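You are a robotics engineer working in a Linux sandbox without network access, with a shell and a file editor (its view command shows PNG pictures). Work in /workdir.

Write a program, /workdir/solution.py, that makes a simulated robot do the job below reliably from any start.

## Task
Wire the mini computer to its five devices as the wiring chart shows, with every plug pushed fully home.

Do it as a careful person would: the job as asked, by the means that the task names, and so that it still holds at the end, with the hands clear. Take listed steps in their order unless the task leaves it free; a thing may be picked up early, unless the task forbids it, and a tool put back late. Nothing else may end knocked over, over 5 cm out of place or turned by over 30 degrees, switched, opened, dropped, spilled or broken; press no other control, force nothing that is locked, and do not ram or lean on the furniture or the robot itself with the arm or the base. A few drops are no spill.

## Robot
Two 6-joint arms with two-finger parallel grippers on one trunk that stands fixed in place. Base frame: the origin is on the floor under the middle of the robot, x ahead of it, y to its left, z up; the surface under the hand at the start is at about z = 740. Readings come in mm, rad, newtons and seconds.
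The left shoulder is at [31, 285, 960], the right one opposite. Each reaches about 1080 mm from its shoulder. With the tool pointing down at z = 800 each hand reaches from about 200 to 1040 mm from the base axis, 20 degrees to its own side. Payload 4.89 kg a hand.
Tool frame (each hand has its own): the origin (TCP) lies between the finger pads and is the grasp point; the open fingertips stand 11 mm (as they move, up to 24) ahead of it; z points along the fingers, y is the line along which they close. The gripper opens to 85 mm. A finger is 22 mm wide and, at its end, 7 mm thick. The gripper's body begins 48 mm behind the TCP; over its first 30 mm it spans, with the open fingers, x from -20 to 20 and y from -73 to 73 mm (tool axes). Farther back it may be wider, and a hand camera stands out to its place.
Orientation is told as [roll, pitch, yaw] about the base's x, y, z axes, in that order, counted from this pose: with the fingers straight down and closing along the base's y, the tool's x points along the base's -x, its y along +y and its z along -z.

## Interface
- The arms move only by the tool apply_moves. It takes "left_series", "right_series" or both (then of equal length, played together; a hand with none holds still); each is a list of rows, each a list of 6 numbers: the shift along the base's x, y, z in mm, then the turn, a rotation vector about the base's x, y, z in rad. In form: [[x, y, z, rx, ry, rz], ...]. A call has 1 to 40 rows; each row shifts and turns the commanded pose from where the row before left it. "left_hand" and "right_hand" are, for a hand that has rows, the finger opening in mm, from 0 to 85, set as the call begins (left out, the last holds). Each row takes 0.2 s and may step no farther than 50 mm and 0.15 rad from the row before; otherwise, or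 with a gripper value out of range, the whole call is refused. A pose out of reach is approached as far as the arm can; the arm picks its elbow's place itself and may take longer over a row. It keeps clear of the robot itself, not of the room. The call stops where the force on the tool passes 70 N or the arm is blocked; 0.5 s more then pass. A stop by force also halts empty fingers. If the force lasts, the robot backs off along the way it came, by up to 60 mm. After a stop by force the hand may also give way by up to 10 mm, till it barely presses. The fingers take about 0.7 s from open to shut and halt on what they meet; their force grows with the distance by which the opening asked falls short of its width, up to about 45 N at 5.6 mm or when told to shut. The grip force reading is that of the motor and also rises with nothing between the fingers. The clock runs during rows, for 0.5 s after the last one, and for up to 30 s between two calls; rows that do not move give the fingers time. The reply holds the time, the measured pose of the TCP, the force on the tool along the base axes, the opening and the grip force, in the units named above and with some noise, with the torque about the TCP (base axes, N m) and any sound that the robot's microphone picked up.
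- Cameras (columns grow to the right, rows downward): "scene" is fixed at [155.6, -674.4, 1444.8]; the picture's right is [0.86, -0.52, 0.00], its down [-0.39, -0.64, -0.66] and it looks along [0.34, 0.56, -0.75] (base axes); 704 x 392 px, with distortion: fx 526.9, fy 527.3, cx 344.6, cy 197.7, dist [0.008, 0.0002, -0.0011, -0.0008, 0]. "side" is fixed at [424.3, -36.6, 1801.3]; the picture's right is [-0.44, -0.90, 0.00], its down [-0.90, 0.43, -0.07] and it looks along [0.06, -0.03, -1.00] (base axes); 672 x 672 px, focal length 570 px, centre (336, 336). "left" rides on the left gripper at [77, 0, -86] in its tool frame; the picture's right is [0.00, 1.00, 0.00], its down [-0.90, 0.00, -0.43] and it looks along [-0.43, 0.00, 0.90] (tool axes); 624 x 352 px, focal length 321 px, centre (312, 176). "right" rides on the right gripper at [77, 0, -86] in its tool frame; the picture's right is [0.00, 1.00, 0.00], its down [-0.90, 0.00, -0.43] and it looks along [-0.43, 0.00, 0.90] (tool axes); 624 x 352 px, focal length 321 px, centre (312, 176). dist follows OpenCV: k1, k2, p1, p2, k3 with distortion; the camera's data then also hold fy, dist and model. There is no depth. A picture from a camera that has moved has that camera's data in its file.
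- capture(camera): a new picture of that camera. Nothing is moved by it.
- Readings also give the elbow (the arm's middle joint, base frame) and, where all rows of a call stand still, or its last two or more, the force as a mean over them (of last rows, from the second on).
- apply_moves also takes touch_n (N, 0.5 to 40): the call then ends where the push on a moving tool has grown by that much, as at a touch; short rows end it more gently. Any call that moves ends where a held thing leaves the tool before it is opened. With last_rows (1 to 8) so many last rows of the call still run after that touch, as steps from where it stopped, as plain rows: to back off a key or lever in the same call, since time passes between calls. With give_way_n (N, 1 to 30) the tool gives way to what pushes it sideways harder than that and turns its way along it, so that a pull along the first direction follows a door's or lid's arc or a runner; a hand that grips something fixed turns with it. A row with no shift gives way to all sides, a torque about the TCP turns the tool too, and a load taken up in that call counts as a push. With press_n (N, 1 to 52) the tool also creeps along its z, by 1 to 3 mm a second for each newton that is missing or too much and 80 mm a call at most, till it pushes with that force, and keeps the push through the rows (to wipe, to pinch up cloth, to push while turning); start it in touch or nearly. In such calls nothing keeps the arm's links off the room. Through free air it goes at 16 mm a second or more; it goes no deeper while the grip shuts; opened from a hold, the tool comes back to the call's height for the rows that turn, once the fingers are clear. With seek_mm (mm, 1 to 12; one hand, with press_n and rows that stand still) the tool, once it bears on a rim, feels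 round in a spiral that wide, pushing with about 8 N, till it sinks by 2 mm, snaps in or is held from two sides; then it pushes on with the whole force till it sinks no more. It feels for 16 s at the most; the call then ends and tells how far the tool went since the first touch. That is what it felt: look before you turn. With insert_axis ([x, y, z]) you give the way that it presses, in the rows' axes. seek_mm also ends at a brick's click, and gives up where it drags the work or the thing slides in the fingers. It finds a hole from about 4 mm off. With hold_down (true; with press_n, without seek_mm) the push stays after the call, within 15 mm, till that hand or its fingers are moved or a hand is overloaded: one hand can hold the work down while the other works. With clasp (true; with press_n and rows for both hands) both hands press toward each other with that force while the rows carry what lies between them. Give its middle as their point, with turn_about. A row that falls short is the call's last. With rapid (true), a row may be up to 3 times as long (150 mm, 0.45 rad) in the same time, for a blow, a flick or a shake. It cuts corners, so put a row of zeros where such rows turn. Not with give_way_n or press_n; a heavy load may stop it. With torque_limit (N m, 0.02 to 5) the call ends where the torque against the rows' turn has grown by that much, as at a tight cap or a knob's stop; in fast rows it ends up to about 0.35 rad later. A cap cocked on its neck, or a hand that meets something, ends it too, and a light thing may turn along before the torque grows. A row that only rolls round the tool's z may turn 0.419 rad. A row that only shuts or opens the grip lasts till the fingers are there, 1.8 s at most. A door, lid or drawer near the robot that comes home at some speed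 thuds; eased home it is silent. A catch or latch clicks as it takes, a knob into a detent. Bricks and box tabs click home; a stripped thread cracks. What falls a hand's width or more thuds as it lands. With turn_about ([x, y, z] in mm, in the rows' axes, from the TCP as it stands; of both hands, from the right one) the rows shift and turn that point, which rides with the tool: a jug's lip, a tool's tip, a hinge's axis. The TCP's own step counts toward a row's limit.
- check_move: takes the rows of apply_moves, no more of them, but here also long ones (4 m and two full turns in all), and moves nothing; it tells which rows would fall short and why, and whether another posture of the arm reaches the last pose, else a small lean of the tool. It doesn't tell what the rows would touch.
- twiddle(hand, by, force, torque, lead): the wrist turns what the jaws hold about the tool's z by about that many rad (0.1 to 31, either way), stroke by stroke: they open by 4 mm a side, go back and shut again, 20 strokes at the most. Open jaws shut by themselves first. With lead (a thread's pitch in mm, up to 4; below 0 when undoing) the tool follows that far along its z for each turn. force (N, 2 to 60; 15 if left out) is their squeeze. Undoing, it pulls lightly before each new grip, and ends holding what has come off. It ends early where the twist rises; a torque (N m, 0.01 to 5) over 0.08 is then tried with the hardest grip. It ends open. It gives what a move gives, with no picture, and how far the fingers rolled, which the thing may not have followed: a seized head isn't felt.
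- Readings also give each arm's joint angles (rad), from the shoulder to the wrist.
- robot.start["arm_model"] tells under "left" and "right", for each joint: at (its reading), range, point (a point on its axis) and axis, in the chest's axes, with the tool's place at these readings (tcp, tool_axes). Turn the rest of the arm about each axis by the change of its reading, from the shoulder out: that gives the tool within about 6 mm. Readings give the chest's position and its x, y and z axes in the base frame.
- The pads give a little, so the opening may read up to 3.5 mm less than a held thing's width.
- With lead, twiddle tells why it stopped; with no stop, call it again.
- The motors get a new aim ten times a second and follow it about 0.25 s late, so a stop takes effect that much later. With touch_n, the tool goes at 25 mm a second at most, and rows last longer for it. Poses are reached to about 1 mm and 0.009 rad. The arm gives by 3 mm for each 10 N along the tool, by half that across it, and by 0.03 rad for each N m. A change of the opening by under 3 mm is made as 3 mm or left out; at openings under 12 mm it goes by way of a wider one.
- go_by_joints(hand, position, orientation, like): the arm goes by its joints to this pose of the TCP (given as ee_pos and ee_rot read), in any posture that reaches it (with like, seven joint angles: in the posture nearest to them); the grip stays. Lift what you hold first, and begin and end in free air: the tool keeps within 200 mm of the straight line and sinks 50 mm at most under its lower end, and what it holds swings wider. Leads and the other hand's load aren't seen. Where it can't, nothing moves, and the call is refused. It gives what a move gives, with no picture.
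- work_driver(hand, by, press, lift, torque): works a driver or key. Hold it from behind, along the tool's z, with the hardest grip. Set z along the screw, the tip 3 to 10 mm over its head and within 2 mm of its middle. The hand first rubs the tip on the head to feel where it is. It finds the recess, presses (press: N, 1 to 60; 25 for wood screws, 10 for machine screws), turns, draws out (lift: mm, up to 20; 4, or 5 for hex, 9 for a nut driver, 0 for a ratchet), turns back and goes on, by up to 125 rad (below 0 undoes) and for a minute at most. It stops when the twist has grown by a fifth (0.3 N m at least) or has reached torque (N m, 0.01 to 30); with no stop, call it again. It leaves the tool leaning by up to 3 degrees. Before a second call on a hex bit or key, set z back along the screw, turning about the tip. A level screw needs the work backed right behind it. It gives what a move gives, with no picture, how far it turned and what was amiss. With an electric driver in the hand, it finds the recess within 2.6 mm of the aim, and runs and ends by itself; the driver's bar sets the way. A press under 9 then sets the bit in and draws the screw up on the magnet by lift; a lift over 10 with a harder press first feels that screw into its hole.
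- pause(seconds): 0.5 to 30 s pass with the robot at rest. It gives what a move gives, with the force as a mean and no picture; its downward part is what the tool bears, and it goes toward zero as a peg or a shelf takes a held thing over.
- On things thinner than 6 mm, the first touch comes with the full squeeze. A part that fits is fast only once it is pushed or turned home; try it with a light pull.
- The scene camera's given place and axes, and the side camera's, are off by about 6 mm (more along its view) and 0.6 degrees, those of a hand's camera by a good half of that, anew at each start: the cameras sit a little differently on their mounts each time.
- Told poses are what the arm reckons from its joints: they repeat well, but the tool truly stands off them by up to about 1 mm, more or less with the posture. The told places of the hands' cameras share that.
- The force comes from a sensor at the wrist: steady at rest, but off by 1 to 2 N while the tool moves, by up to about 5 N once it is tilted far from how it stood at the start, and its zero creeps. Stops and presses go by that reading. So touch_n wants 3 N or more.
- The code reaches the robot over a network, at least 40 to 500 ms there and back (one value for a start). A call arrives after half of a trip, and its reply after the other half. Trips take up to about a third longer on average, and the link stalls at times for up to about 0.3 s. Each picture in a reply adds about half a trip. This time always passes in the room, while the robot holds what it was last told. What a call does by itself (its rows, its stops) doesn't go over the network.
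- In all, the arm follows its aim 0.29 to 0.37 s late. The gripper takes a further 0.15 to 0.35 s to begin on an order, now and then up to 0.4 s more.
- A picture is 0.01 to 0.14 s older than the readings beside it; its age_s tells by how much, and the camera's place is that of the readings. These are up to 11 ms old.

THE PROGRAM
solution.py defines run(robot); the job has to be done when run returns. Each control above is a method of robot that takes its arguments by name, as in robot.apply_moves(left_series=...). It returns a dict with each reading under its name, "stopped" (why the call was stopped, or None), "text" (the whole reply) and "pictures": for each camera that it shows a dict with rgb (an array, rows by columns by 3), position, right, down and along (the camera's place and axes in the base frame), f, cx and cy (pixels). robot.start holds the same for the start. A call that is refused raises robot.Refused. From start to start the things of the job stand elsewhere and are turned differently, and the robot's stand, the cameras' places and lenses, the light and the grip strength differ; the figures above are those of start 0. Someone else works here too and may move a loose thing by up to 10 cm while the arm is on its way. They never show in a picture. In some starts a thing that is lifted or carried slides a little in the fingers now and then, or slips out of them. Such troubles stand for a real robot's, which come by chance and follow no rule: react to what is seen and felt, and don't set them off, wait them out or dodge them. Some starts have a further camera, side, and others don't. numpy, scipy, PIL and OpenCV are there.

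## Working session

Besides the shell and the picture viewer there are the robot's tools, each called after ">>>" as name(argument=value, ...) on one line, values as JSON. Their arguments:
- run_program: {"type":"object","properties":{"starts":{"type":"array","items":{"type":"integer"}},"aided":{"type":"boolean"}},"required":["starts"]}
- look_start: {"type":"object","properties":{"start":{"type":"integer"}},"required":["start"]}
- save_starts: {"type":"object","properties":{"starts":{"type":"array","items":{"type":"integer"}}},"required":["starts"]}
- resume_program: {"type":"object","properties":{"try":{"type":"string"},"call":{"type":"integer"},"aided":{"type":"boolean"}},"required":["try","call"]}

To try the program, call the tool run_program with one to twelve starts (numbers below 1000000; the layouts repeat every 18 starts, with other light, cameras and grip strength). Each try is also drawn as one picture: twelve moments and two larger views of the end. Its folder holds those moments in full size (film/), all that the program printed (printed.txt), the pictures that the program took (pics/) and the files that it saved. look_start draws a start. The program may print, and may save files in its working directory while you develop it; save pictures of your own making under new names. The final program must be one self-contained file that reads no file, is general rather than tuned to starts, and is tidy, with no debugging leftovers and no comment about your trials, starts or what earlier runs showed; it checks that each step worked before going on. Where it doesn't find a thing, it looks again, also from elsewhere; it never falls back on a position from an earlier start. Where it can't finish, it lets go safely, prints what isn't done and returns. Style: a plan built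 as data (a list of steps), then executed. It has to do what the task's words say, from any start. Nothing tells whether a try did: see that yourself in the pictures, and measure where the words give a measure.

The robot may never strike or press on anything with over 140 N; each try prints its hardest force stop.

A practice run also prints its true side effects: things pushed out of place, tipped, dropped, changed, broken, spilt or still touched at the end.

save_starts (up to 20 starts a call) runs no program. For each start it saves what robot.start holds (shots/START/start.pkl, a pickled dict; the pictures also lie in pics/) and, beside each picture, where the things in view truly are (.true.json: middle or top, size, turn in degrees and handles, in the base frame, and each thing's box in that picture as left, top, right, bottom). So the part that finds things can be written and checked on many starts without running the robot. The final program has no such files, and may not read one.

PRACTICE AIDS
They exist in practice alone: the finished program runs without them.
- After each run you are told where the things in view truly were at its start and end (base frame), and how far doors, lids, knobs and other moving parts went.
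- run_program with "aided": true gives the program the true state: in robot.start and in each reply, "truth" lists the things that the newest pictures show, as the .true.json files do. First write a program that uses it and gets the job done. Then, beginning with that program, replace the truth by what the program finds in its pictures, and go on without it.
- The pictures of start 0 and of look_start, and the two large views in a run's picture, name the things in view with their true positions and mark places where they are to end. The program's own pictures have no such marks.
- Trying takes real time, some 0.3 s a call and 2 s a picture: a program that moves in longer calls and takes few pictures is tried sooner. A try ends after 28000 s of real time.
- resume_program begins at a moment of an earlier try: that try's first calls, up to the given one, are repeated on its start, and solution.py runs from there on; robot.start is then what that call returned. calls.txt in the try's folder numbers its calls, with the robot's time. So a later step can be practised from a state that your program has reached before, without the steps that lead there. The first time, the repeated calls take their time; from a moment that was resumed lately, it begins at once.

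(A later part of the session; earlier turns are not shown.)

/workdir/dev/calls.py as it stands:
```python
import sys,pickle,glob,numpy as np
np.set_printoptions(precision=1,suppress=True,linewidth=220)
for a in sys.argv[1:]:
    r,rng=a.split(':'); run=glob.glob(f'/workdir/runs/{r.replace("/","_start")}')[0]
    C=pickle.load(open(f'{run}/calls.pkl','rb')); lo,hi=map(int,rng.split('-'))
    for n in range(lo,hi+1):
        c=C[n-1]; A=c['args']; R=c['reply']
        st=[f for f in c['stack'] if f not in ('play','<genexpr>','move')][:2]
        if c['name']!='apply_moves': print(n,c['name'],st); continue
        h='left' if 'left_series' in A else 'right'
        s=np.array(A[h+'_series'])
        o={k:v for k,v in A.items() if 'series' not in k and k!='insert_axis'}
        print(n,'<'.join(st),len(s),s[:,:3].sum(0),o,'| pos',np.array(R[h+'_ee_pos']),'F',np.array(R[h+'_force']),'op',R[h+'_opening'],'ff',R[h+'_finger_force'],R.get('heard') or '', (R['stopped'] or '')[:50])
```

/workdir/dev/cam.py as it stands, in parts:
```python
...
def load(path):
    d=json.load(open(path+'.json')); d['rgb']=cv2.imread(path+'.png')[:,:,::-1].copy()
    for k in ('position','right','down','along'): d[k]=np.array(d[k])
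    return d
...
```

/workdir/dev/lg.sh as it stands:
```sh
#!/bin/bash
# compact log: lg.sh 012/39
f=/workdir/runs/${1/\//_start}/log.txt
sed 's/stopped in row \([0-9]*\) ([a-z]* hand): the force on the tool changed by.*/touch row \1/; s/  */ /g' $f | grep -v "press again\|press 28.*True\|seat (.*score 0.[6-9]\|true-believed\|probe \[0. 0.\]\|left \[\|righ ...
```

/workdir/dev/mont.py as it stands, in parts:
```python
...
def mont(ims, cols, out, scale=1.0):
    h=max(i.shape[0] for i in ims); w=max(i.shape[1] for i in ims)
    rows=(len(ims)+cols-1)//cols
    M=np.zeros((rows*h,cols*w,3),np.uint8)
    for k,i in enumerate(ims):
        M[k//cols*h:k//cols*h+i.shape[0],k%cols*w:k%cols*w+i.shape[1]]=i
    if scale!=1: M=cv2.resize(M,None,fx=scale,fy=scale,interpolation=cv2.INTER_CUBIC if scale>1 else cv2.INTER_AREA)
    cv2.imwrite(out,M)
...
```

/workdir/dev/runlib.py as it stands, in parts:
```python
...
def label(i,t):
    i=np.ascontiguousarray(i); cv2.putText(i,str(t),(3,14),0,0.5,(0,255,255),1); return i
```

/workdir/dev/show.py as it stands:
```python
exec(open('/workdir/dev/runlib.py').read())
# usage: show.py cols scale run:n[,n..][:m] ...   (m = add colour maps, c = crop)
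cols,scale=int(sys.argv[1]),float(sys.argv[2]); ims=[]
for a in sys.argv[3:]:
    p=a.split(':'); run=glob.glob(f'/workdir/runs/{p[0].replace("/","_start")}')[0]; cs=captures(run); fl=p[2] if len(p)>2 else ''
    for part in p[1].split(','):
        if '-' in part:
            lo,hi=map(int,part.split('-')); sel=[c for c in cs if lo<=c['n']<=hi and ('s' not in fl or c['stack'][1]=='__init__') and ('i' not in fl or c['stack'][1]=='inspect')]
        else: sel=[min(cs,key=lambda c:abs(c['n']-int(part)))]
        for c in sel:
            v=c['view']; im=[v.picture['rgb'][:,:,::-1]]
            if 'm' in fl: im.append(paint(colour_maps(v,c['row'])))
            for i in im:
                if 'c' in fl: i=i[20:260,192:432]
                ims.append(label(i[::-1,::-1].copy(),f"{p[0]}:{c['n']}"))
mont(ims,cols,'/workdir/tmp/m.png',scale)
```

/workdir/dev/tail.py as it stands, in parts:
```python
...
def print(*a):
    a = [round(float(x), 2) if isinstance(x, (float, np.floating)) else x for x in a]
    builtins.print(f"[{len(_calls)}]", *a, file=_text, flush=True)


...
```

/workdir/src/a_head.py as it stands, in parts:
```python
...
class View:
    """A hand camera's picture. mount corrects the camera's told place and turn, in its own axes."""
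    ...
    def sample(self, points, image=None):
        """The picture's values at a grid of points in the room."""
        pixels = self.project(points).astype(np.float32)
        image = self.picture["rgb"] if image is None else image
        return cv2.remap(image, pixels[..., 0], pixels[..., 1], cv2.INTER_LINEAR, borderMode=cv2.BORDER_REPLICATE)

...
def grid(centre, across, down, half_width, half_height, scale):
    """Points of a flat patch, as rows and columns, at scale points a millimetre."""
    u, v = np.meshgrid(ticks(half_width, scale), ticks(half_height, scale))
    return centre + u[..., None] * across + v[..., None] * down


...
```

View /workdir/tmp/m.png

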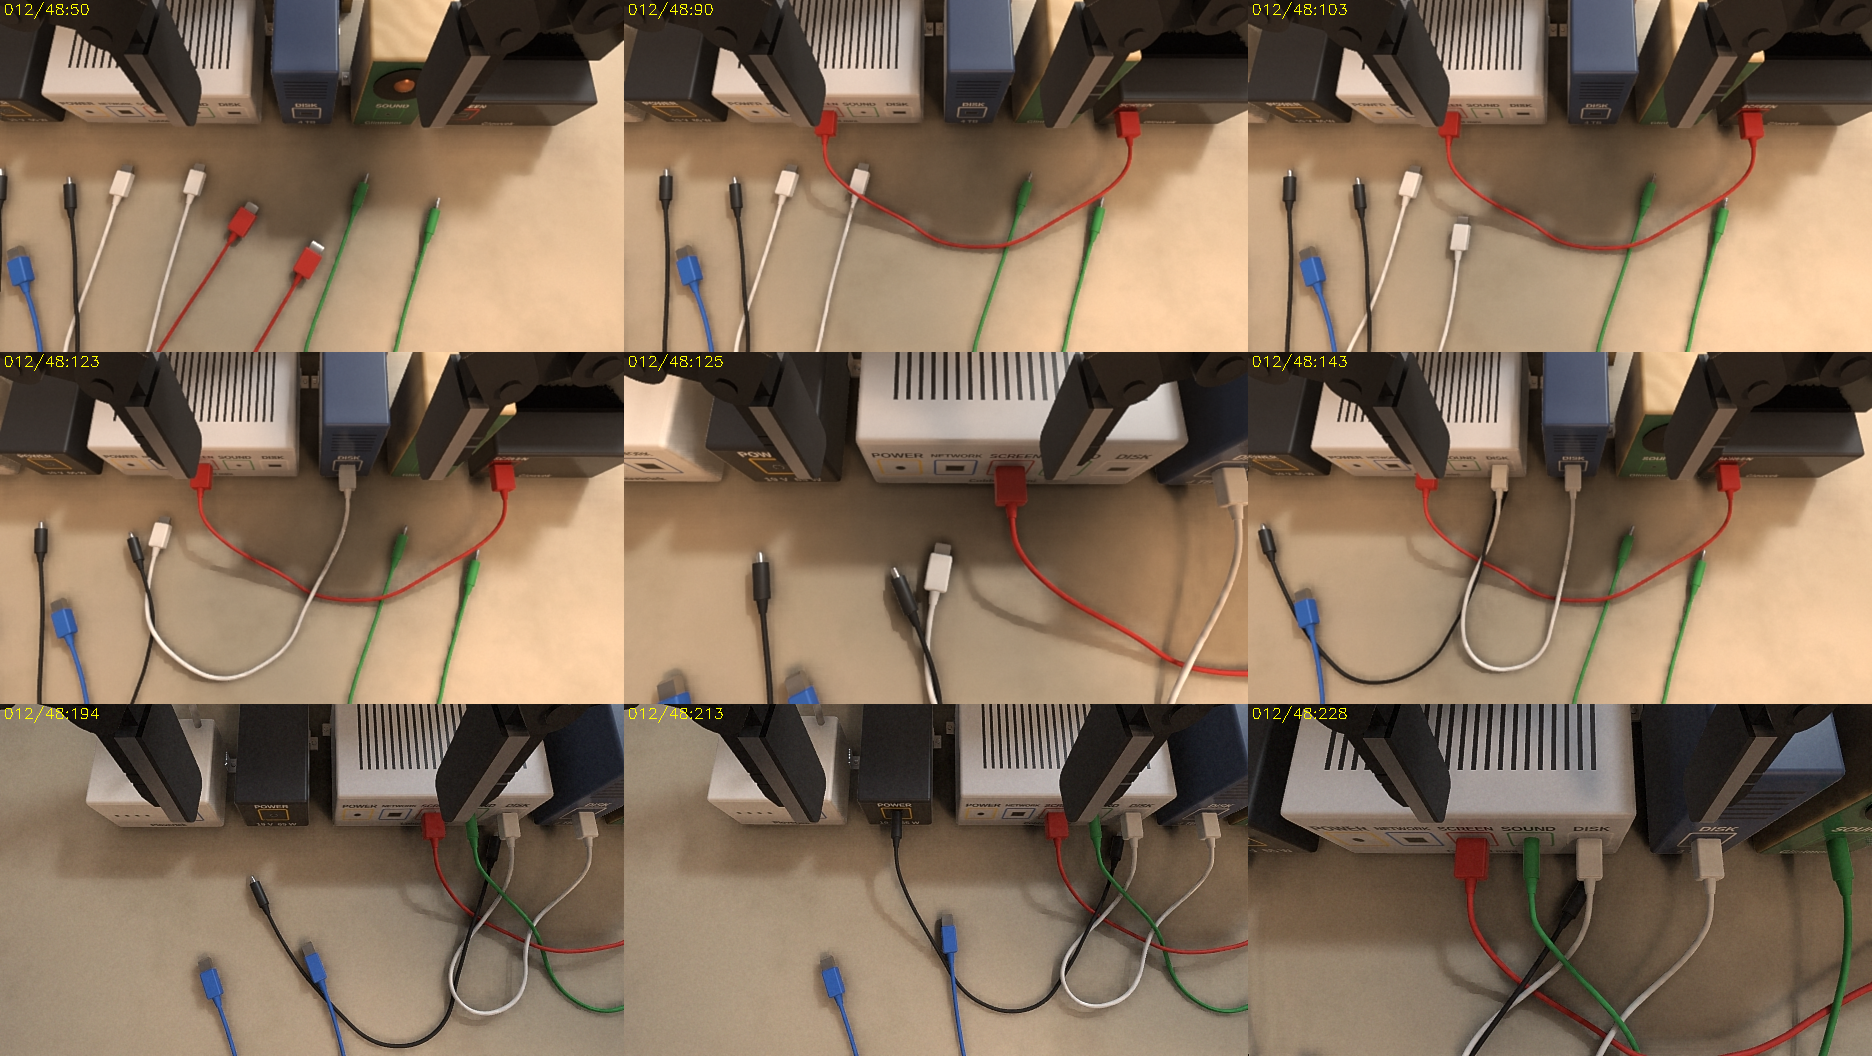

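```bash
cd /workdir && ls shots | head -50 | tr '\n' ' '; ls shots/0 shots/0/pics; cat dev/mont.py; python3 - <<'E'
exec(open('/workdir/dev/runlib.py').read())
import re
seen={}
for run in sorted(glob.glob('/workdir/runs/01*')):
    s=int(run.split('start')[1]); seen[s%18]=run
print(sorted(seen))
E
```

```text
0 1 10 11 12 13 14 15 16 17 2 3 4 5 6 7 8 9 shots/0:
pics
start.pkl

shots/0/pics:
000_left.json
000_left.png
000_left.true.json
000_right.json
000_right.png
000_right.true.json
000_scene.json
000_scene.png
000_scene.true.json
000_side.json
000_side.png
000_side.true.json
import sys, cv2, numpy as np
def mont(ims, cols, out, scale=1.0):
    h=max(i.shape[0] for i in ims); w=max(i.shape[1] for i in ims)
    rows=(len(ims)+cols-1)//cols
    M=np.zeros((rows*h,cols*w,3),np.uint8)
    for k,i in enumerate(ims):
        M[k//cols*h:k//cols*h+i.shape[0],k%cols*w:k%cols*w+i.shape[1]]=i
    if scale!=1: M=cv2.resize(M,None,fx=scale,fy=scale,interpolation=cv2.INTER_CUBIC if scale>1 else cv2.INTER_AREA)
    cv2.imwrite(out,M)
if __name__=='__main__':
    out,cols,scale=sys.argv[1],int(sys.argv[2]),float(sys.argv[3])
    ims=[]
    for f in sys.argv[4:]:
        i=cv2.imread(f); cv2.putText(i,f.split('/')[-1][:-4],(3,12),0,0.4,(0,255,255),1); ims.append(i)
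    mont(ims,cols,out,scale)
[0, 1, 2, 3, 4, 5, 6, 7, 8, 9, 10, 11, 12, 13, 14, 15, 16, 17]
```

```bash
cd /workdir && python3 - <<'E'
exec(open('/workdir/dev/runlib.py').read())
ims=[]
for s in range(18):
    st=pickle.load(open(f'shots/{s}/start.pkl','rb'))
    P=st['pictures']; cam='side' if 'side' in P else 'scene'
    import json
    T=json.load(open(f'shots/{s}/pics/000_{cam}.true.json')); T=T if isinstance(T,list) else T.get('things',T)
    c=[t for t in T if 'computer' in t['name']][0]['centre']
    v=View(P[cam])
    pts=grid(np.array([c[0]-220,c[1]-30,744.]),np.array([0,-1.,0]),np.array([-1.,0,0]),390,170,0.8)
    ims.append(label(v.sample(pts)[:,:,::-1].copy(),f'{s} {cam}'))
mont(ims,3,'/workdir/tmp/m.png',1)
E
```

```text
Traceback (most recent call last):
  File "<stdin>", line 8, in <module>
IndexError: list index out of range
```

View /workdir/tmp/m.png

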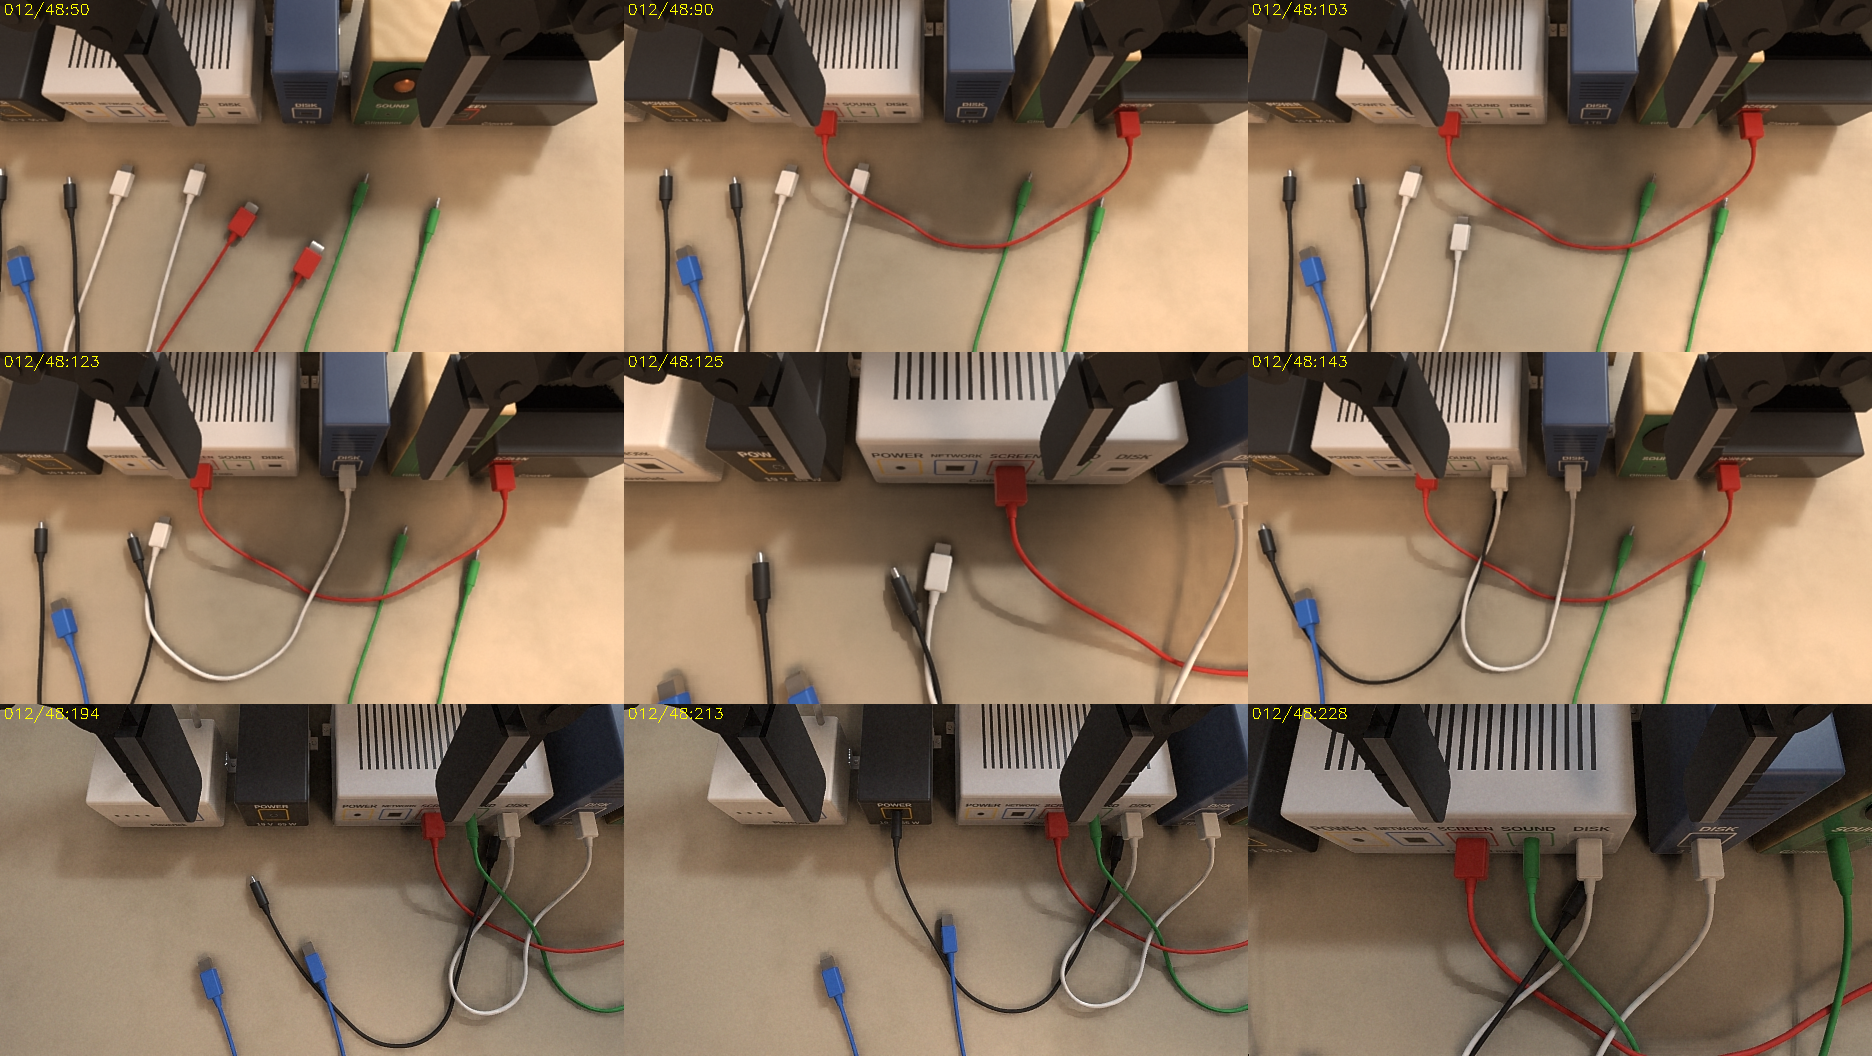

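```bash
cd /workdir && python3 - <<'E'
exec(open('/workdir/dev/runlib.py').read())
ims=[]
for s in range(18):
    st=pickle.load(open(f'shots/{s}/start.pkl','rb'))
    P=st['pictures']; cam='side' if 'side' in P else 'scene'
    import json
    T=json.load(open(f'shots/{s}/pics/000_{cam}.true.json')); T=T if isinstance(T,list) else T.get('things',T)
    c=np.mean([t['centre'] for t in T if 'lead' in t['name']],0)
    v=View(P[cam])
    pts=grid(np.array([c[0]+30,c[1],744.]),np.array([0,-1.,0]),np.array([-1.,0,0]),390,170,0.8)
    ims.append(label(v.sample(pts)[:,:,::-1].copy(),f'{s} {cam}'))
mont(ims,3,'/workdir/tmp/m.png',1)
E
```

```text
(no output)
```

View /workdir/tmp/m.png

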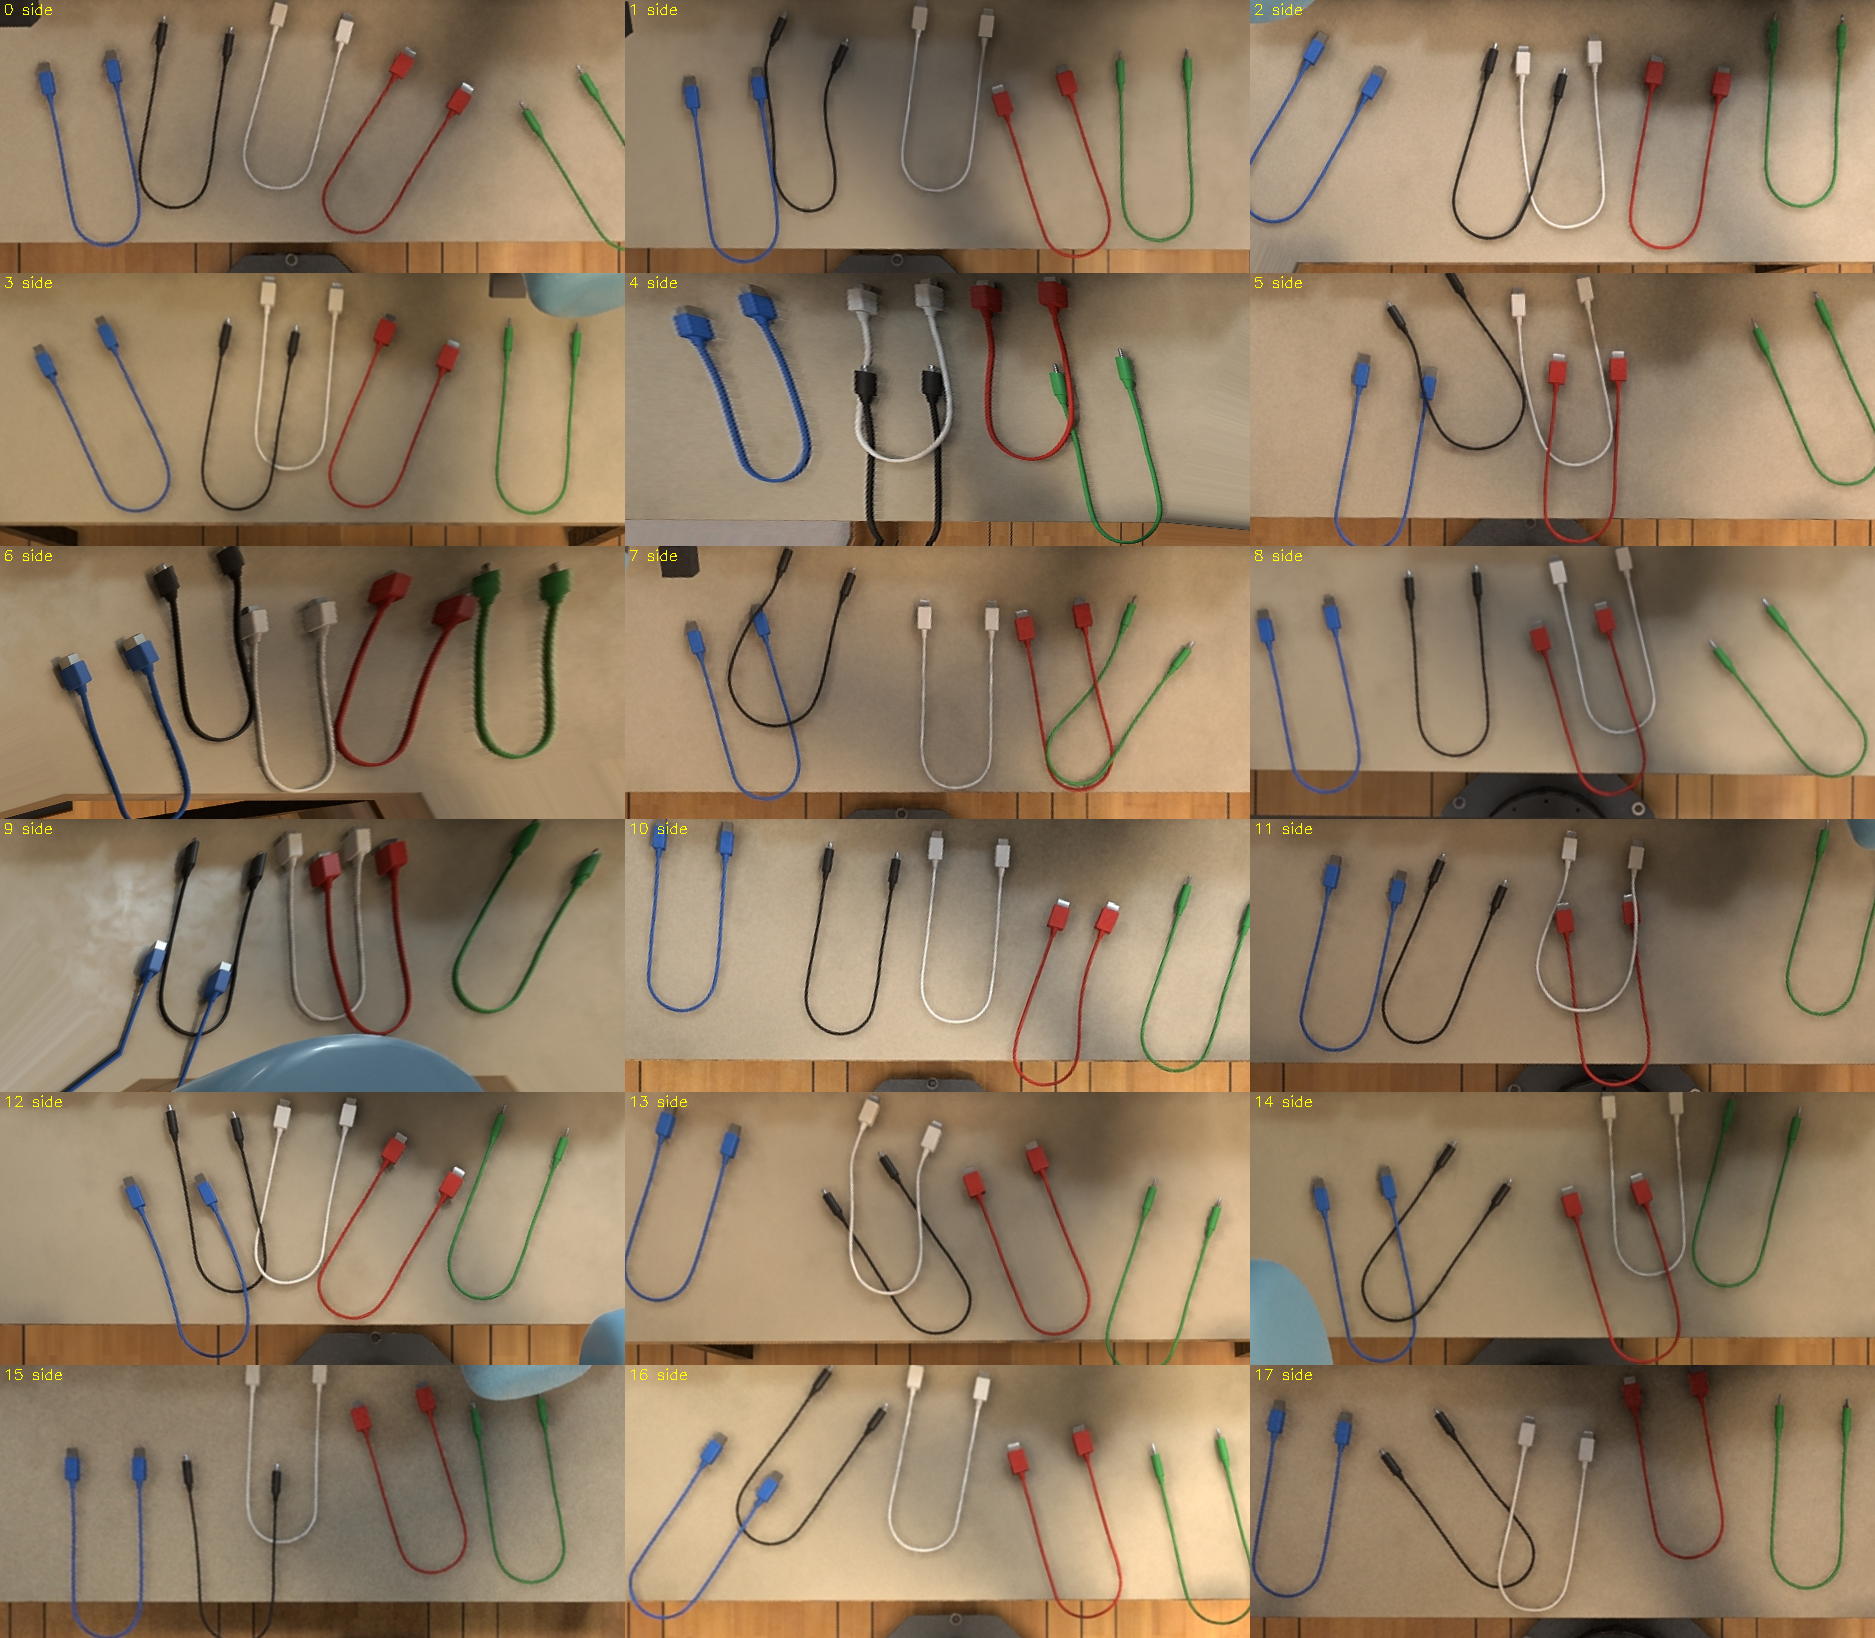

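```bash
cd /workdir && python3 dev/calls.py 012/48:248-260 | cut -c1-200; grep -n "stop:" runs/012_start48/log.txt | grep -v "changed by" | cut -c1-170; grep "heard\|pop" runs/012_start48/log.txt | cut -c1-100
```

```text
248 travel<pick 8 [-86.4  33.4 -69.5] {'left_hand': 11.0} | pos [446.2  11.7 819.4] F [-0.5 -0.8 -0.3] op 10.8 ff 0.0  
249 pick<handle_plug 14 [ -0.3   0.2 -54.6] {'touch_n': 4} | pos [446.9  11.6 769.3] F [-0.3 -0.3  2.4] op 10.8 ff 0.1  stopped in row 14 (left hand): the force on the to
250 grip<pick 4 [0. 0. 0.] {'left_hand': 0.0} | pos [446.4  12.2 769.8] F [-0.2 -1.4  0.4] op 2.8 ff 38.7  
251 check_move ['reaches', 'possible']
252 carry<lay_ready 12 [-40.   83.1   4.5] {'touch_n': 9} | pos [412.   85.1 775.6] F [ 1.4 -2.5  0. ] op 2.8 ff 39.0  stopped in row 11 (left hand): the force on the to
253 lay_ready<handle_plug 3 [ 0.   0.  -6.3] {'touch_n': 4} | pos [412.2  84.4 769.9] F [ 1.8 -3.4  0.9] op 2.8 ff 38.9  stopped in row 3 (left hand): the force on the too
254 grip<let_go 4 [0. 0. 0.] {'left_hand': 17.0} | pos [411.4  84.8 769.6] F [ 0.4 -0.9  0.5] op 16.8 ff 0.4  
255 let_go<lay_ready 9 [-15.  -0.  70.] {'touch_n': 6} | pos [403.   83.7 819.9] F [ 2.4 -4.2 -0.9] op 16.8 ff 1.3  stopped in row 8 (left hand): the force on the too
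256 grip<let_go 4 [0. 0. 0.] {'left_hand': 25.8} | pos [403.5  83.8 819.9] F [ 0.6 -2.  -0.6] op 26.0 ff 0.5  
257 let_go<lay_ready 5 [-15.   10.   19.7] {'touch_n': 6} | pos [403.5  86.8 827.4] F [ 3.2 -4.4 -1. ] op 26.0 ff 0.6  stopped in row 3 (left hand): the force on the too
258 grip<let_go 4 [0. 0. 0.] {'left_hand': 35.0} | pos [404.5  86.6 827.3] F [ 0.7 -1.6 -0.7] op 35.2 ff 0.4  
259 let_go<lay_ready 5 [-15.  -20.   12.3] {'touch_n': 6} | pos [387.2  69.  839.8] F [-0.1 -0.2 -0.2] op 35.2 ff 0.1  
260 travel<__init__ 9 [ 75.1  95.9 159.7] {'left_hand': 85.0} | pos [461.6 164.8 999.5] F [-0.5 -0.6 -0.7] op 85.2 ff 0.0  
144:[303]       stop: travel<__init__ stopped in row 7 (left hand): the force on the tool passed its limit at 116 N (the readings are from after the
146:[305]       stop: travel<__init__ stopped in row 4 (left hand): the force on the tool passed its limit at 96 N (the readings are from after the 
[305]        heard: pop
[307]        heard: pop
```

```bash
cd /workdir && python3 dev/calls.py 012/48:290-308 | cut -c1-200; dev/lg.sh 012/48 | sed -n '/^\[274\]/,/^\[309\]/p'; python3 dev/show.py 3 1 012/48:246,274,287,289,304,306
```

```text
290 check_move ['reaches', 'possible']
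291 travel<pick 8 [-72.   11.1 -69.4] {'left_hand': 11.0} | pos [423.3  58.2 819.4] F [-0.7 -0.8  0.4] op 11.2 ff 0.2  
292 pick<handle_plug 14 [  0.3   0.4 -54.6] {'touch_n': 4} | pos [423.7  57.7 766.4] F [-0.8 -0.7  1. ] op 11.2 ff 0.1  stopped in row 14 (left hand): the force on the to
293 grip<pick 4 [0. 0. 0.] {'left_hand': 0.0} | pos [424.2  58.  767. ] F [-0.6 -0.6  3.1] op 3.2 ff 38.8  
294 check_move ['reaches', 'possible']
295 carry<lay_ready 7 [-7.9 42.3  4.4] {'touch_n': 9} | pos [419.4  88.7 772.1] F [ 2.6 -4.4  0.3] op 2.8 ff 39.1  stopped in row 6 (left hand): the force on the too
296 lay_ready<handle_plug 2 [ 0.   0.  -5.7] {'touch_n': 4} | pos [419.4  87.8 768.6] F [ 1.7 -4.5  1.6] op 2.8 ff 38.7  stopped in row 2 (left hand): the force on the too
297 grip<let_go 4 [0. 0. 0.] {'left_hand': 17.0} | pos [420.4  87.7 769.1] F [-0.5 -0.9  0.1] op 16.8 ff 0.1  
298 let_go<lay_ready 9 [-15.   -0.   70.5] {'touch_n': 6} | pos [407.6  87.5 826.2] F [ 2.3 -4.5 -1. ] op 17.2 ff 1.7  stopped in row 9 (left hand): the force on the too
299 grip<let_go 4 [0. 0. 0.] {'left_hand': 26.2} | pos [407.8  87.4 826. ] F [ 0.2 -1.7 -0.4] op 26.4 ff 0.3  
300 let_go<lay_ready 5 [-15.   10.   13.6] {'touch_n': 6} | pos [408.2  90.8 831.8] F [ 2.9 -5.3 -1.5] op 26.8 ff 1.3  stopped in row 3 (left hand): the force on the too
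301 grip<let_go 4 [0. 0. 0.] {'left_hand': 35.8} | pos [408.9  90.  831.2] F [ 0.4 -1.7 -0.6] op 35.6 ff 0.3  
302 let_go<lay_ready 5 [-15.  -20.    8.4] {'touch_n': 6} | pos [391.8  71.6 840.2] F [ 1.6 -2.2 -0.8] op 35.6 ff 0.2  
303 travel<__init__ 9 [ 70.5  93.3 159.3] {'left_hand': 85.0} | pos [443.4 108.9 912. ] F [  5.6 -10.4 -10.1] op 85.2 ff 0.7  stopped in row 7 (left hand): the force on the too
304 capture ['look', '__init__']
305 travel<__init__ 10 [-71.2 205.9  87.5] {'left_hand': 85.0} | pos [439.1 125.7 912.5] F [  5.1 -12.8  -8.7] op 85.2 ff 1.0 pop stopped in row 4 (left hand): the force on the too
306 capture ['look', '__init__']
307 travel<__init__ 7 [ -66.7 -110.9   87. ] {'left_hand': 85.0} | pos [ 372.7   16.1 1000. ] F [-1.  -0.2 -0.6] op 85.2 ff 0.1 pop 
308 capture ['look', '__init__']
[274] survey [<black [455.2 13.4 745.6] -51deg 0.75>]
[276] inspect <black [455.4 15.2 745.6] -50deg 0.80> clutter [54, 0, 16, 34, 43, 74, 55]
[277] grip 2 tilt 0.0 turn 0.0
[279] short 0.09
[280] opening 3.2
[281] lay ready <black [462.9 88.9 745.6] -20deg 1.00> lift 50
[282] stop: carry<lay_ready touch row 9
[283] stop: lay_ready<handle_plug touch row 18
[287] survey [<black [457.6 32.2 745.6] -39deg 0.76>]
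[289] inspect <black [463.2 31.4 745.6] -34deg 0.84> clutter [80, 7, 3, 20, 30, 63, 52]
[290] grip 3 tilt 0.0 turn 0.0
[292] stop: pick<handle_plug touch row 14
[292] short 1.59
[293] opening 3.2
[294] lay ready <black [462.9 88.9 745.6] -14deg 1.00> lift 6
[295] stop: carry<lay_ready touch row 6
[296] stop: lay_ready<handle_plug touch row 2
[298] stop: let_go<lay_ready touch row 9
[300] stop: let_go<lay_ready touch row 3
[303] stop: travel<__init__ stopped in row 7 (left hand): the force on the tool passed its limit at 116 N (the readings are from after the
[304] survey []
[305] stop: travel<__init__ stopped in row 4 (left hand): the force on the tool passed its limit at 96 N (the readings are from after the 
[305] heard: pop
[306] survey []
[307] heard: pop
[308] survey []
[310] survey [<black [371.9 176.2 745.6] -157deg 0.66>]
[312] inspect <black [370.3 175.7 745.6] -154deg 0.53> clutter [184, 25, 3, 0, 0, 0, 0]
[313] grip 4 tilt 0.0 turn 168.0
[315] short 0.49
[316] opening 2.4
[317] lay ready <black [406.8 208.9 745.6] -80deg 1.00> lift 6
[318] stop: carry<lay_ready touch row 6
[323] survey []
[325] survey [<black [387.9 175.4 745.6] 1deg 0.53>]
[327] black lead: the plug is not where it was
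[329] survey []
[331] survey [<black [387.9 175.4 745.6] 0deg 0.54>]
[333] black lead: the plug is not where it was
[335] survey []
[337] survey [<black [388. 175.6 745.6] 1deg 0.54>]
[339] black lead: the plug is not where it was
[341] survey [<blue [381.6 167. 746.1] -4deg 0.91>, <blue [380. 273.9 746.1] 10deg 0.90>]
[343] inspect <blue [382.4 167.2 746.1] -4deg 0.96> clutter [5, 74, 34, 0, 0, 0, 0]
[344] grip 0 tilt 15.0 turn 0.0
[346] short -0.62
[347] opening 14.8
[359] seated (blue, 'computer')
[361] survey [<blue [387.3 277.9 746.1] 54deg 0.89>]
[363] inspect <blue [387.7 277.9 746.1] 54deg 0.93> clutter [0, 0, 0, 0, 0, 0, 0]
[364] grip 0 tilt 15.0 turn 0.0
[366] short -0.02
[367] opening 15.2
[379] seated (blue, 'router')
[381] seat (black, 'computer') gap -6.0 off 8.0 score 0.0
[383] seat (black, 'computer') gap -6.0 off -12.0 score 0.07
[400] press 28 501.2 False
[401] press 50 501.7 False
[410] seat (white, 'computer') gap -1.67 off -10.0 score 0.0
[412] seat (white, 'computer') gap 4.0 off -11.33 score 0.0
[414] seat (white, 'disk') gap 17.22 off 8.67 score 0.0
[416] seat (white, 'disk') gap 7.89 off 9.0 score 0.0
[418] survey [<white [480.7 -63.4 745.2] -69deg 0.83>, <white [453. -17.5 745.2] -40deg 0.76>]
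[420] inspect <white [479.6 -63.3 745.2] -70deg 0.86> clutter [0, 9]
[421] grip 0 tilt 15.0 turn 0.0
[423] short 0.04
[424] opening 16.8
[436] seated (white, 'disk')
[438] survey [<white [508.4 -37.3 745.2] 7deg 0.89>]
[440] inspect <white [507.6 -37.4 745.2] 8deg 0.95> clutter [0, 0, 1, 26, 90, 126, 155]
[441] grip 0 tilt 15.0 turn 0.0
[443] short 0.04
[444] opening 16.8
[453] probe [1.3 0. ] 2.64 > 2.63 False
[457] probe [0.7 1.1] 2.92 > 4.73 False
[458] press 28 528.5 False
[459] press 40 529.3 False
[464] seat (white, 'computer') gap 18.0 off -3.23 score 0.42
[466] seat (white, 'computer') gap 18.0 off 1.02 score 0.45
[466] setback: not home (white, 'computer')
[468] survey [<white [511.7 -43.7 745.2] 0deg 0.91>]
[470] inspect <white [510. -43.9 745.2] 0deg 0.97> clutter [0, 0, 0, 0, 16, 59, 91]
[471] grip 0 tilt 15.0 turn 0.0
[473] short 0.84
[474] opening 16.8
[480] press 28 527.3 False
[481] press 40 528.3 False
[486] seat (white, 'computer') gap 18.0 off -1.92 score 0.47
[488] seat (white, 'computer') gap 18.0 off 2.34 score 0.47
[488] setback: not home (white, 'computer')
[490] survey [<white [513.1 -41.3 745.2] 0deg 0.89>]
[492] inspect <white [512.1 -41.7 745.2] 0deg 0.97> clutter [0, 0, 0, 0, 10, 57, 96]
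[493] grip 1 tilt 0.0 turn 0.0
[495] short -0.34
[496] opening 7.6
[497] lay ready <white [494.6 -52.2 745.2] 0deg 1.00> lift 6
[503] survey [<white [503.9 -51.8 745.2] 4deg 0.88>]
[505] inspect <white [502.7 -51.9 745.2] 4deg 0.95> clutter [0, 0, 0, 0, 14, 36, 49]
[506] grip 2 tilt 0.0 turn 0.0
[508] short 0.56
[509] opening 2.0
[510] lay ready <white [486.6 -60.2 745.2] 2deg 1.00> lift 6
[516] survey [<white [506.8 -55.8 745.2] 6deg 0.92>]
[518] inspect <white [506. -55.8 745.2] 6deg 0.94> clutter [0, 0, 0, 0, 1, 29, 49]
[519] grip 0 tilt 15.0 turn 0.0
[521] short 0.54
[522] opening 16.8
[531] probe [1.3 0. ] 2.07 > 2.08 False
[535] probe [0.7 1.1] 2.29 > 3.91 False
[536] press 28 527.7 False
[537] press 40 529.6 False
[552] seated (white, 'computer')
[555] survey []
[557] survey []
[559] survey []
[561] survey []
[563] survey [<black [527.3 229. 745.6] -169deg 0.57>]
[565] inspect <black [537.4 208.8 745.6] -195deg 0.69> clutter [0, 40, 49]
[565] black lead: the plug lies out of reach
[567] survey []
[569] survey []
[571] survey []
[573] survey []
[575] survey [<black [523.5 229.5 745.6] -168deg 0.51>]
[577] inspect <black [533.9 209.4 745.6] -194deg 0.66> clutter [0, 37, 51]
[578] grip 0 tilt 25.0 turn -180.0
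[580] short 0.03
[581] opening 12.8
[582] lay ready <black [462.8 192.9 745.6] 80deg 1.00> lift 6
[583] stop: carry<lay_ready touch row 3
[588] survey []
[590] survey []
[592] survey []
[594] survey []
[596] survey []
[596] black lead: no loose plug is in view
[598] survey []
[600] survey []
[602] survey []
[604] survey []
[606] survey [<black [509.8 -1.8 745.6] -54deg 0.50>]
[608] black lead: the plug is not where it was
[610] survey []
[612] survey []
[614] survey []
[616] survey []
[618] survey []
[618] black lead: no loose plug is in view
[620] survey []
[622] survey []
[624] survey []
[626] survey []
[628] survey []
[628] black lead: no loose plug is in view
[630] survey []
[632] survey []
[634] survey []
[636] survey []
[638] survey []
[638] black lead: no loose plug is in view
[640] survey []
[642] survey []
[644] survey []
[646] survey []
[648] survey []
[648] black lead: no loose plug is in view
[650] survey []
[652] survey []
[654] survey []
[656] survey []
[658] survey []
[658] black lead: no loose plug is in view
[660] survey []
[662] survey []
[664] survey []
[666] survey []
[668] survey []
[668] black lead: no loose plug is in view
[670] survey []
[672] survey []
[674] survey []
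[676] survey []
[678] survey []
[678] black lead: no loose plug is in view
[680] survey []
[682] survey []
[684] survey []
[686] survey []
[688] survey []
[688] black lead: no loose plug is in view
[690] seat (black, 'computer') gap 18.0 off -0.33 score 0.0
[692] seat (black, 'computer') gap -6.0 off -12.0 score 0.08
[709] press 28 501.1 False
[710] press 50 501.6 False
[724] survey []
[726] survey []
[728] survey []
[730] survey []
[732] survey []
[732] black lead: no loose plug is in view
[734] survey []
[736] survey []
[738] survey []
[740] survey []
[742] survey []
[742] black lead: no loose plug is in view
[744] survey []
[746] survey []
[748] survey []
[750] survey []
[752] survey []
[752] black lead: no loose plug is in view
[754] survey []
[756] survey []
[758] survey []
[760] survey []
[762] survey []
[762] black lead: no loose plug is in view
[764] survey []
[766] survey []
[768] survey []
[770] survey []
[772] survey []
[772] black lead: no loose plug is in view
[774] survey []
[776] survey []
[778] survey []
[780] survey []
[782] survey []
[782] black lead: no loose plug is in view
[784] survey []
[786] survey []
[788] survey []
[790] survey []
[792] survey []
[792] black lead: no loose plug is in view
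[794] survey []
[796] survey []
[798] survey []
[800] survey []
[802] survey []
[802] black lead: no loose plug is in view
[804] survey []
[806] survey []
[808] survey []
[810] survey []
[812] survey [<black [524.3 234. 745.6] 171deg 0.52>]
[814] black lead: the plug is not where it was
[816] survey []
[818] survey []
[820] survey []
[822] survey []
[824] survey []
[824] black lead: no loose plug is in view
[826] survey []
[828] survey []
[830] survey []
[832] survey []
[834] survey []
[834] black lead: no loose plug is in view
[836] survey []
[838] survey []
[840] survey []
[842] survey []
[844] survey [<black [525.2 234.4 745.6] 171deg 0.52>]
[846] black lead: the plug is not where it was
[848] seat (black, 'computer') gap 12.0 off 1.0 score 0.0
[850] seat (black, 'computer') gap -6.0 off -12.0 score 0.09
[867] press 28 500.9 False
[868] press 50 501.7 False
[880] Not done: black lead at the computer, green lead at the computer
[880] real 2109 sim 1673.8 1720.0
```

View /workdir/tmp/m.png

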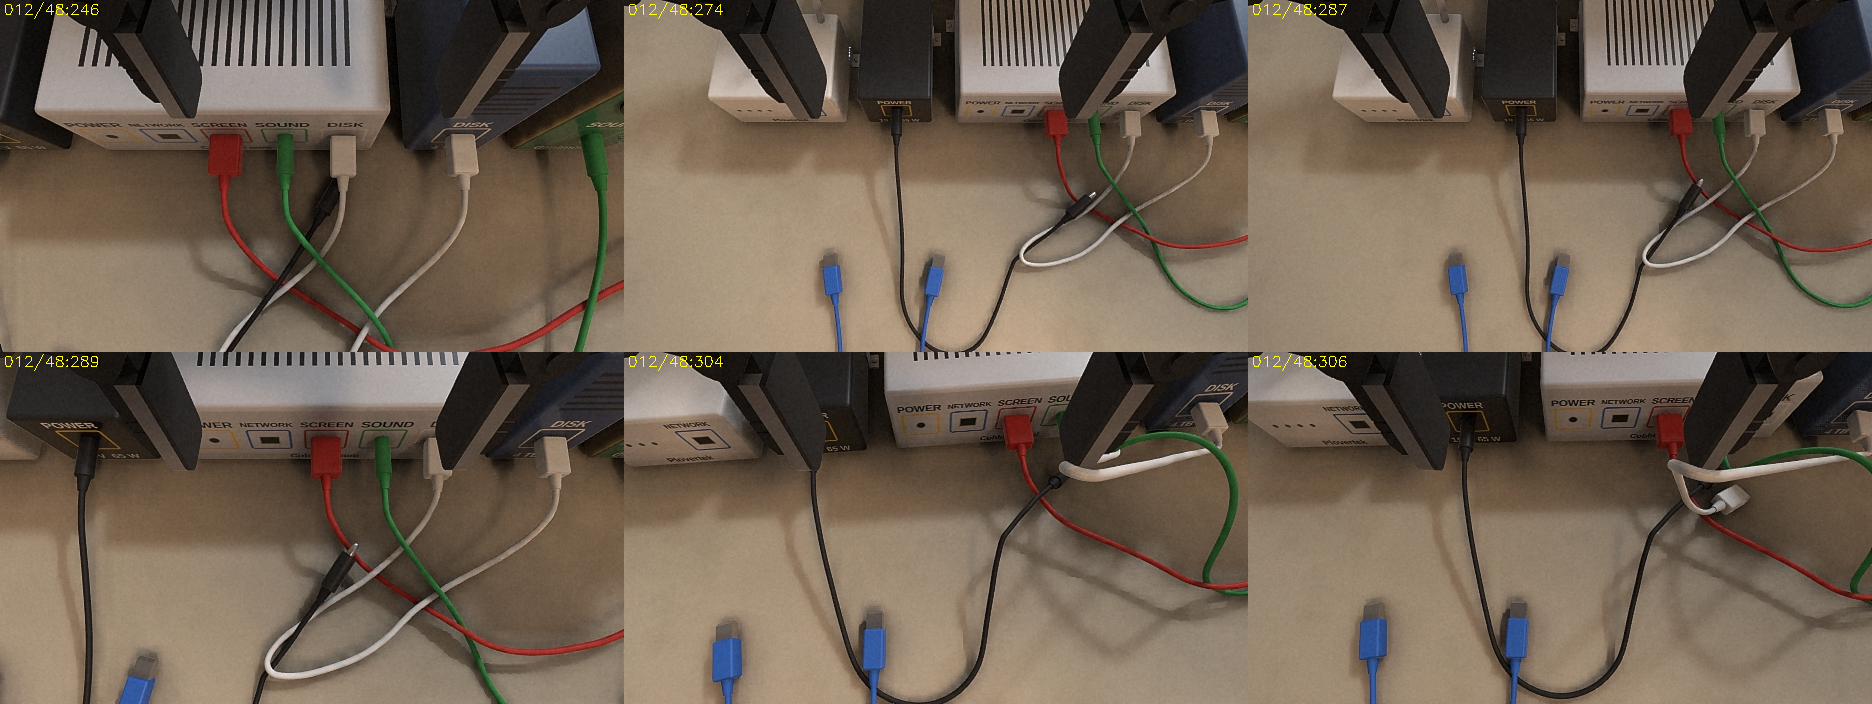

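```bash
cd /workdir && for d in runs/01[12]*; do echo -n "${d:5}: "; grep -o "[a-z]* lead: .*\|setback.*\|stop: [a-z_]*<[a-z_]*" $d/log.txt | sed 's/.* lead: //' | cut -c1-28 | sort | uniq -c | tr -s ' ' | tr '\n' ';'; echo; done; python3 dev/show.py 4 1.5 012/48:420,440,464,470,492,518,545,552:c; python3 - <<'E'
import pickle
C=pickle.load(open('/workdir/runs/012_start48/calls.pkl','rb'))
for n in (420,440,464,470,518,552):
    for t in C[n-1]['reply'].get('truth',[]):
        if 'white' in t['name'] and 'plug' in t['name']: print(n,t['centre'],t['yaw'],t['tilt'],t['size'],t['foot_top_z'])
E
```

```text
011_start14:  1 stop: pick<handle_plug;
011_start5:  1 stop: pick<handle_plug;
012_start36:  1 stop: pick<handle_plug;
012_start39:  3 something is in the fingers'; 1 stop: carry<insert; 1 stop: lay_ready<handle_plug; 5 stop: pick<handle_plug; 1 the plug is not where it was;
012_start40:  1 setback: not home (green, 's; 4 something is in the fingers'; 1 stop: lay_ready<handle_plug; 5 stop: pick<handle_plug; 4 stop: push_home<confirm;
012_start42:  1 something is in the fingers'; 1 stop: pick<handle_plug;
012_start43:  3 something is in the fingers'; 4 stop: pick<handle_plug;
012_start44:  1 stop: carry<insert; 1 stop: lay_ready<handle_plug; 1 the plug slipped out of the ;
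012_start45:  1 something is in the fingers'; 1 stop: pick<handle_plug;
012_start46: 
012_start47:  5 something is in the fingers'; 2 stop: let_go<lay_ready; 6 stop: pick<handle_plug;
012_start48:  19 no loose plug is in view; 1 setback: not home (green, 'c; 2 setback: not home (white, 'c; 2 something is in the fingers'; 5 stop: carry<lay_ready; 3 stop: lay_ready<handle_plug; 4 stop: let_go<lay_ready; 4 stop: pick<handle_plug; 2 stop: travel<__init__; 6 the plug is not where it was; 1 the plug lies out of reach;
012_start51:  4 something is in the fingers'; 4 stop: pick<handle_plug;
012_start53:  1 stop: pick<handle_plug;
420 [451.0, -18.0, 755.0] 54.0 84 [17.0, 11.0, 47.0] [743.0, 766.0]
420 [480.0, -61.0, 746.0] 20.0 89 [17.0, 11.0, 47.0] [740.0, 752.0]
440 [506.0, -37.0, 749.0] 98.0 73 [17.0, 11.0, 47.0] [737.0, 762.0]
440 [540.0, -120.0, 774.0] 90.0 89 [17.0, 11.0, 47.0] [768.0, 781.0]
464 [509.0, -43.0, 749.0] 90.0 75 [17.0, 11.0, 47.0] [738.0, 760.0]
464 [540.0, -119.0, 774.0] 89.0 90 [17.0, 11.0, 47.0] [768.0, 780.0]
470 [509.0, -43.0, 749.0] 90.0 75 [17.0, 11.0, 47.0] [738.0, 760.0]
470 [540.0, -119.0, 774.0] 89.0 90 [17.0, 11.0, 47.0] [768.0, 780.0]
518 [505.0, -56.0, 749.0] 96.0 77 [17.0, 11.0, 47.0] [738.0, 760.0]
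518 [540.0, -119.0, 774.0] 89.0 90 [17.0, 11.0, 47.0] [768.0, 780.0]
552 [540.0, -40.0, 775.0] 90.0 86 [17.0, 11.0, 47.0] [768.0, 782.0]
552 [540.0, -119.0, 774.0] 89.0 90 [17.0, 11.0, 47.0] [768.0, 780.0]
```

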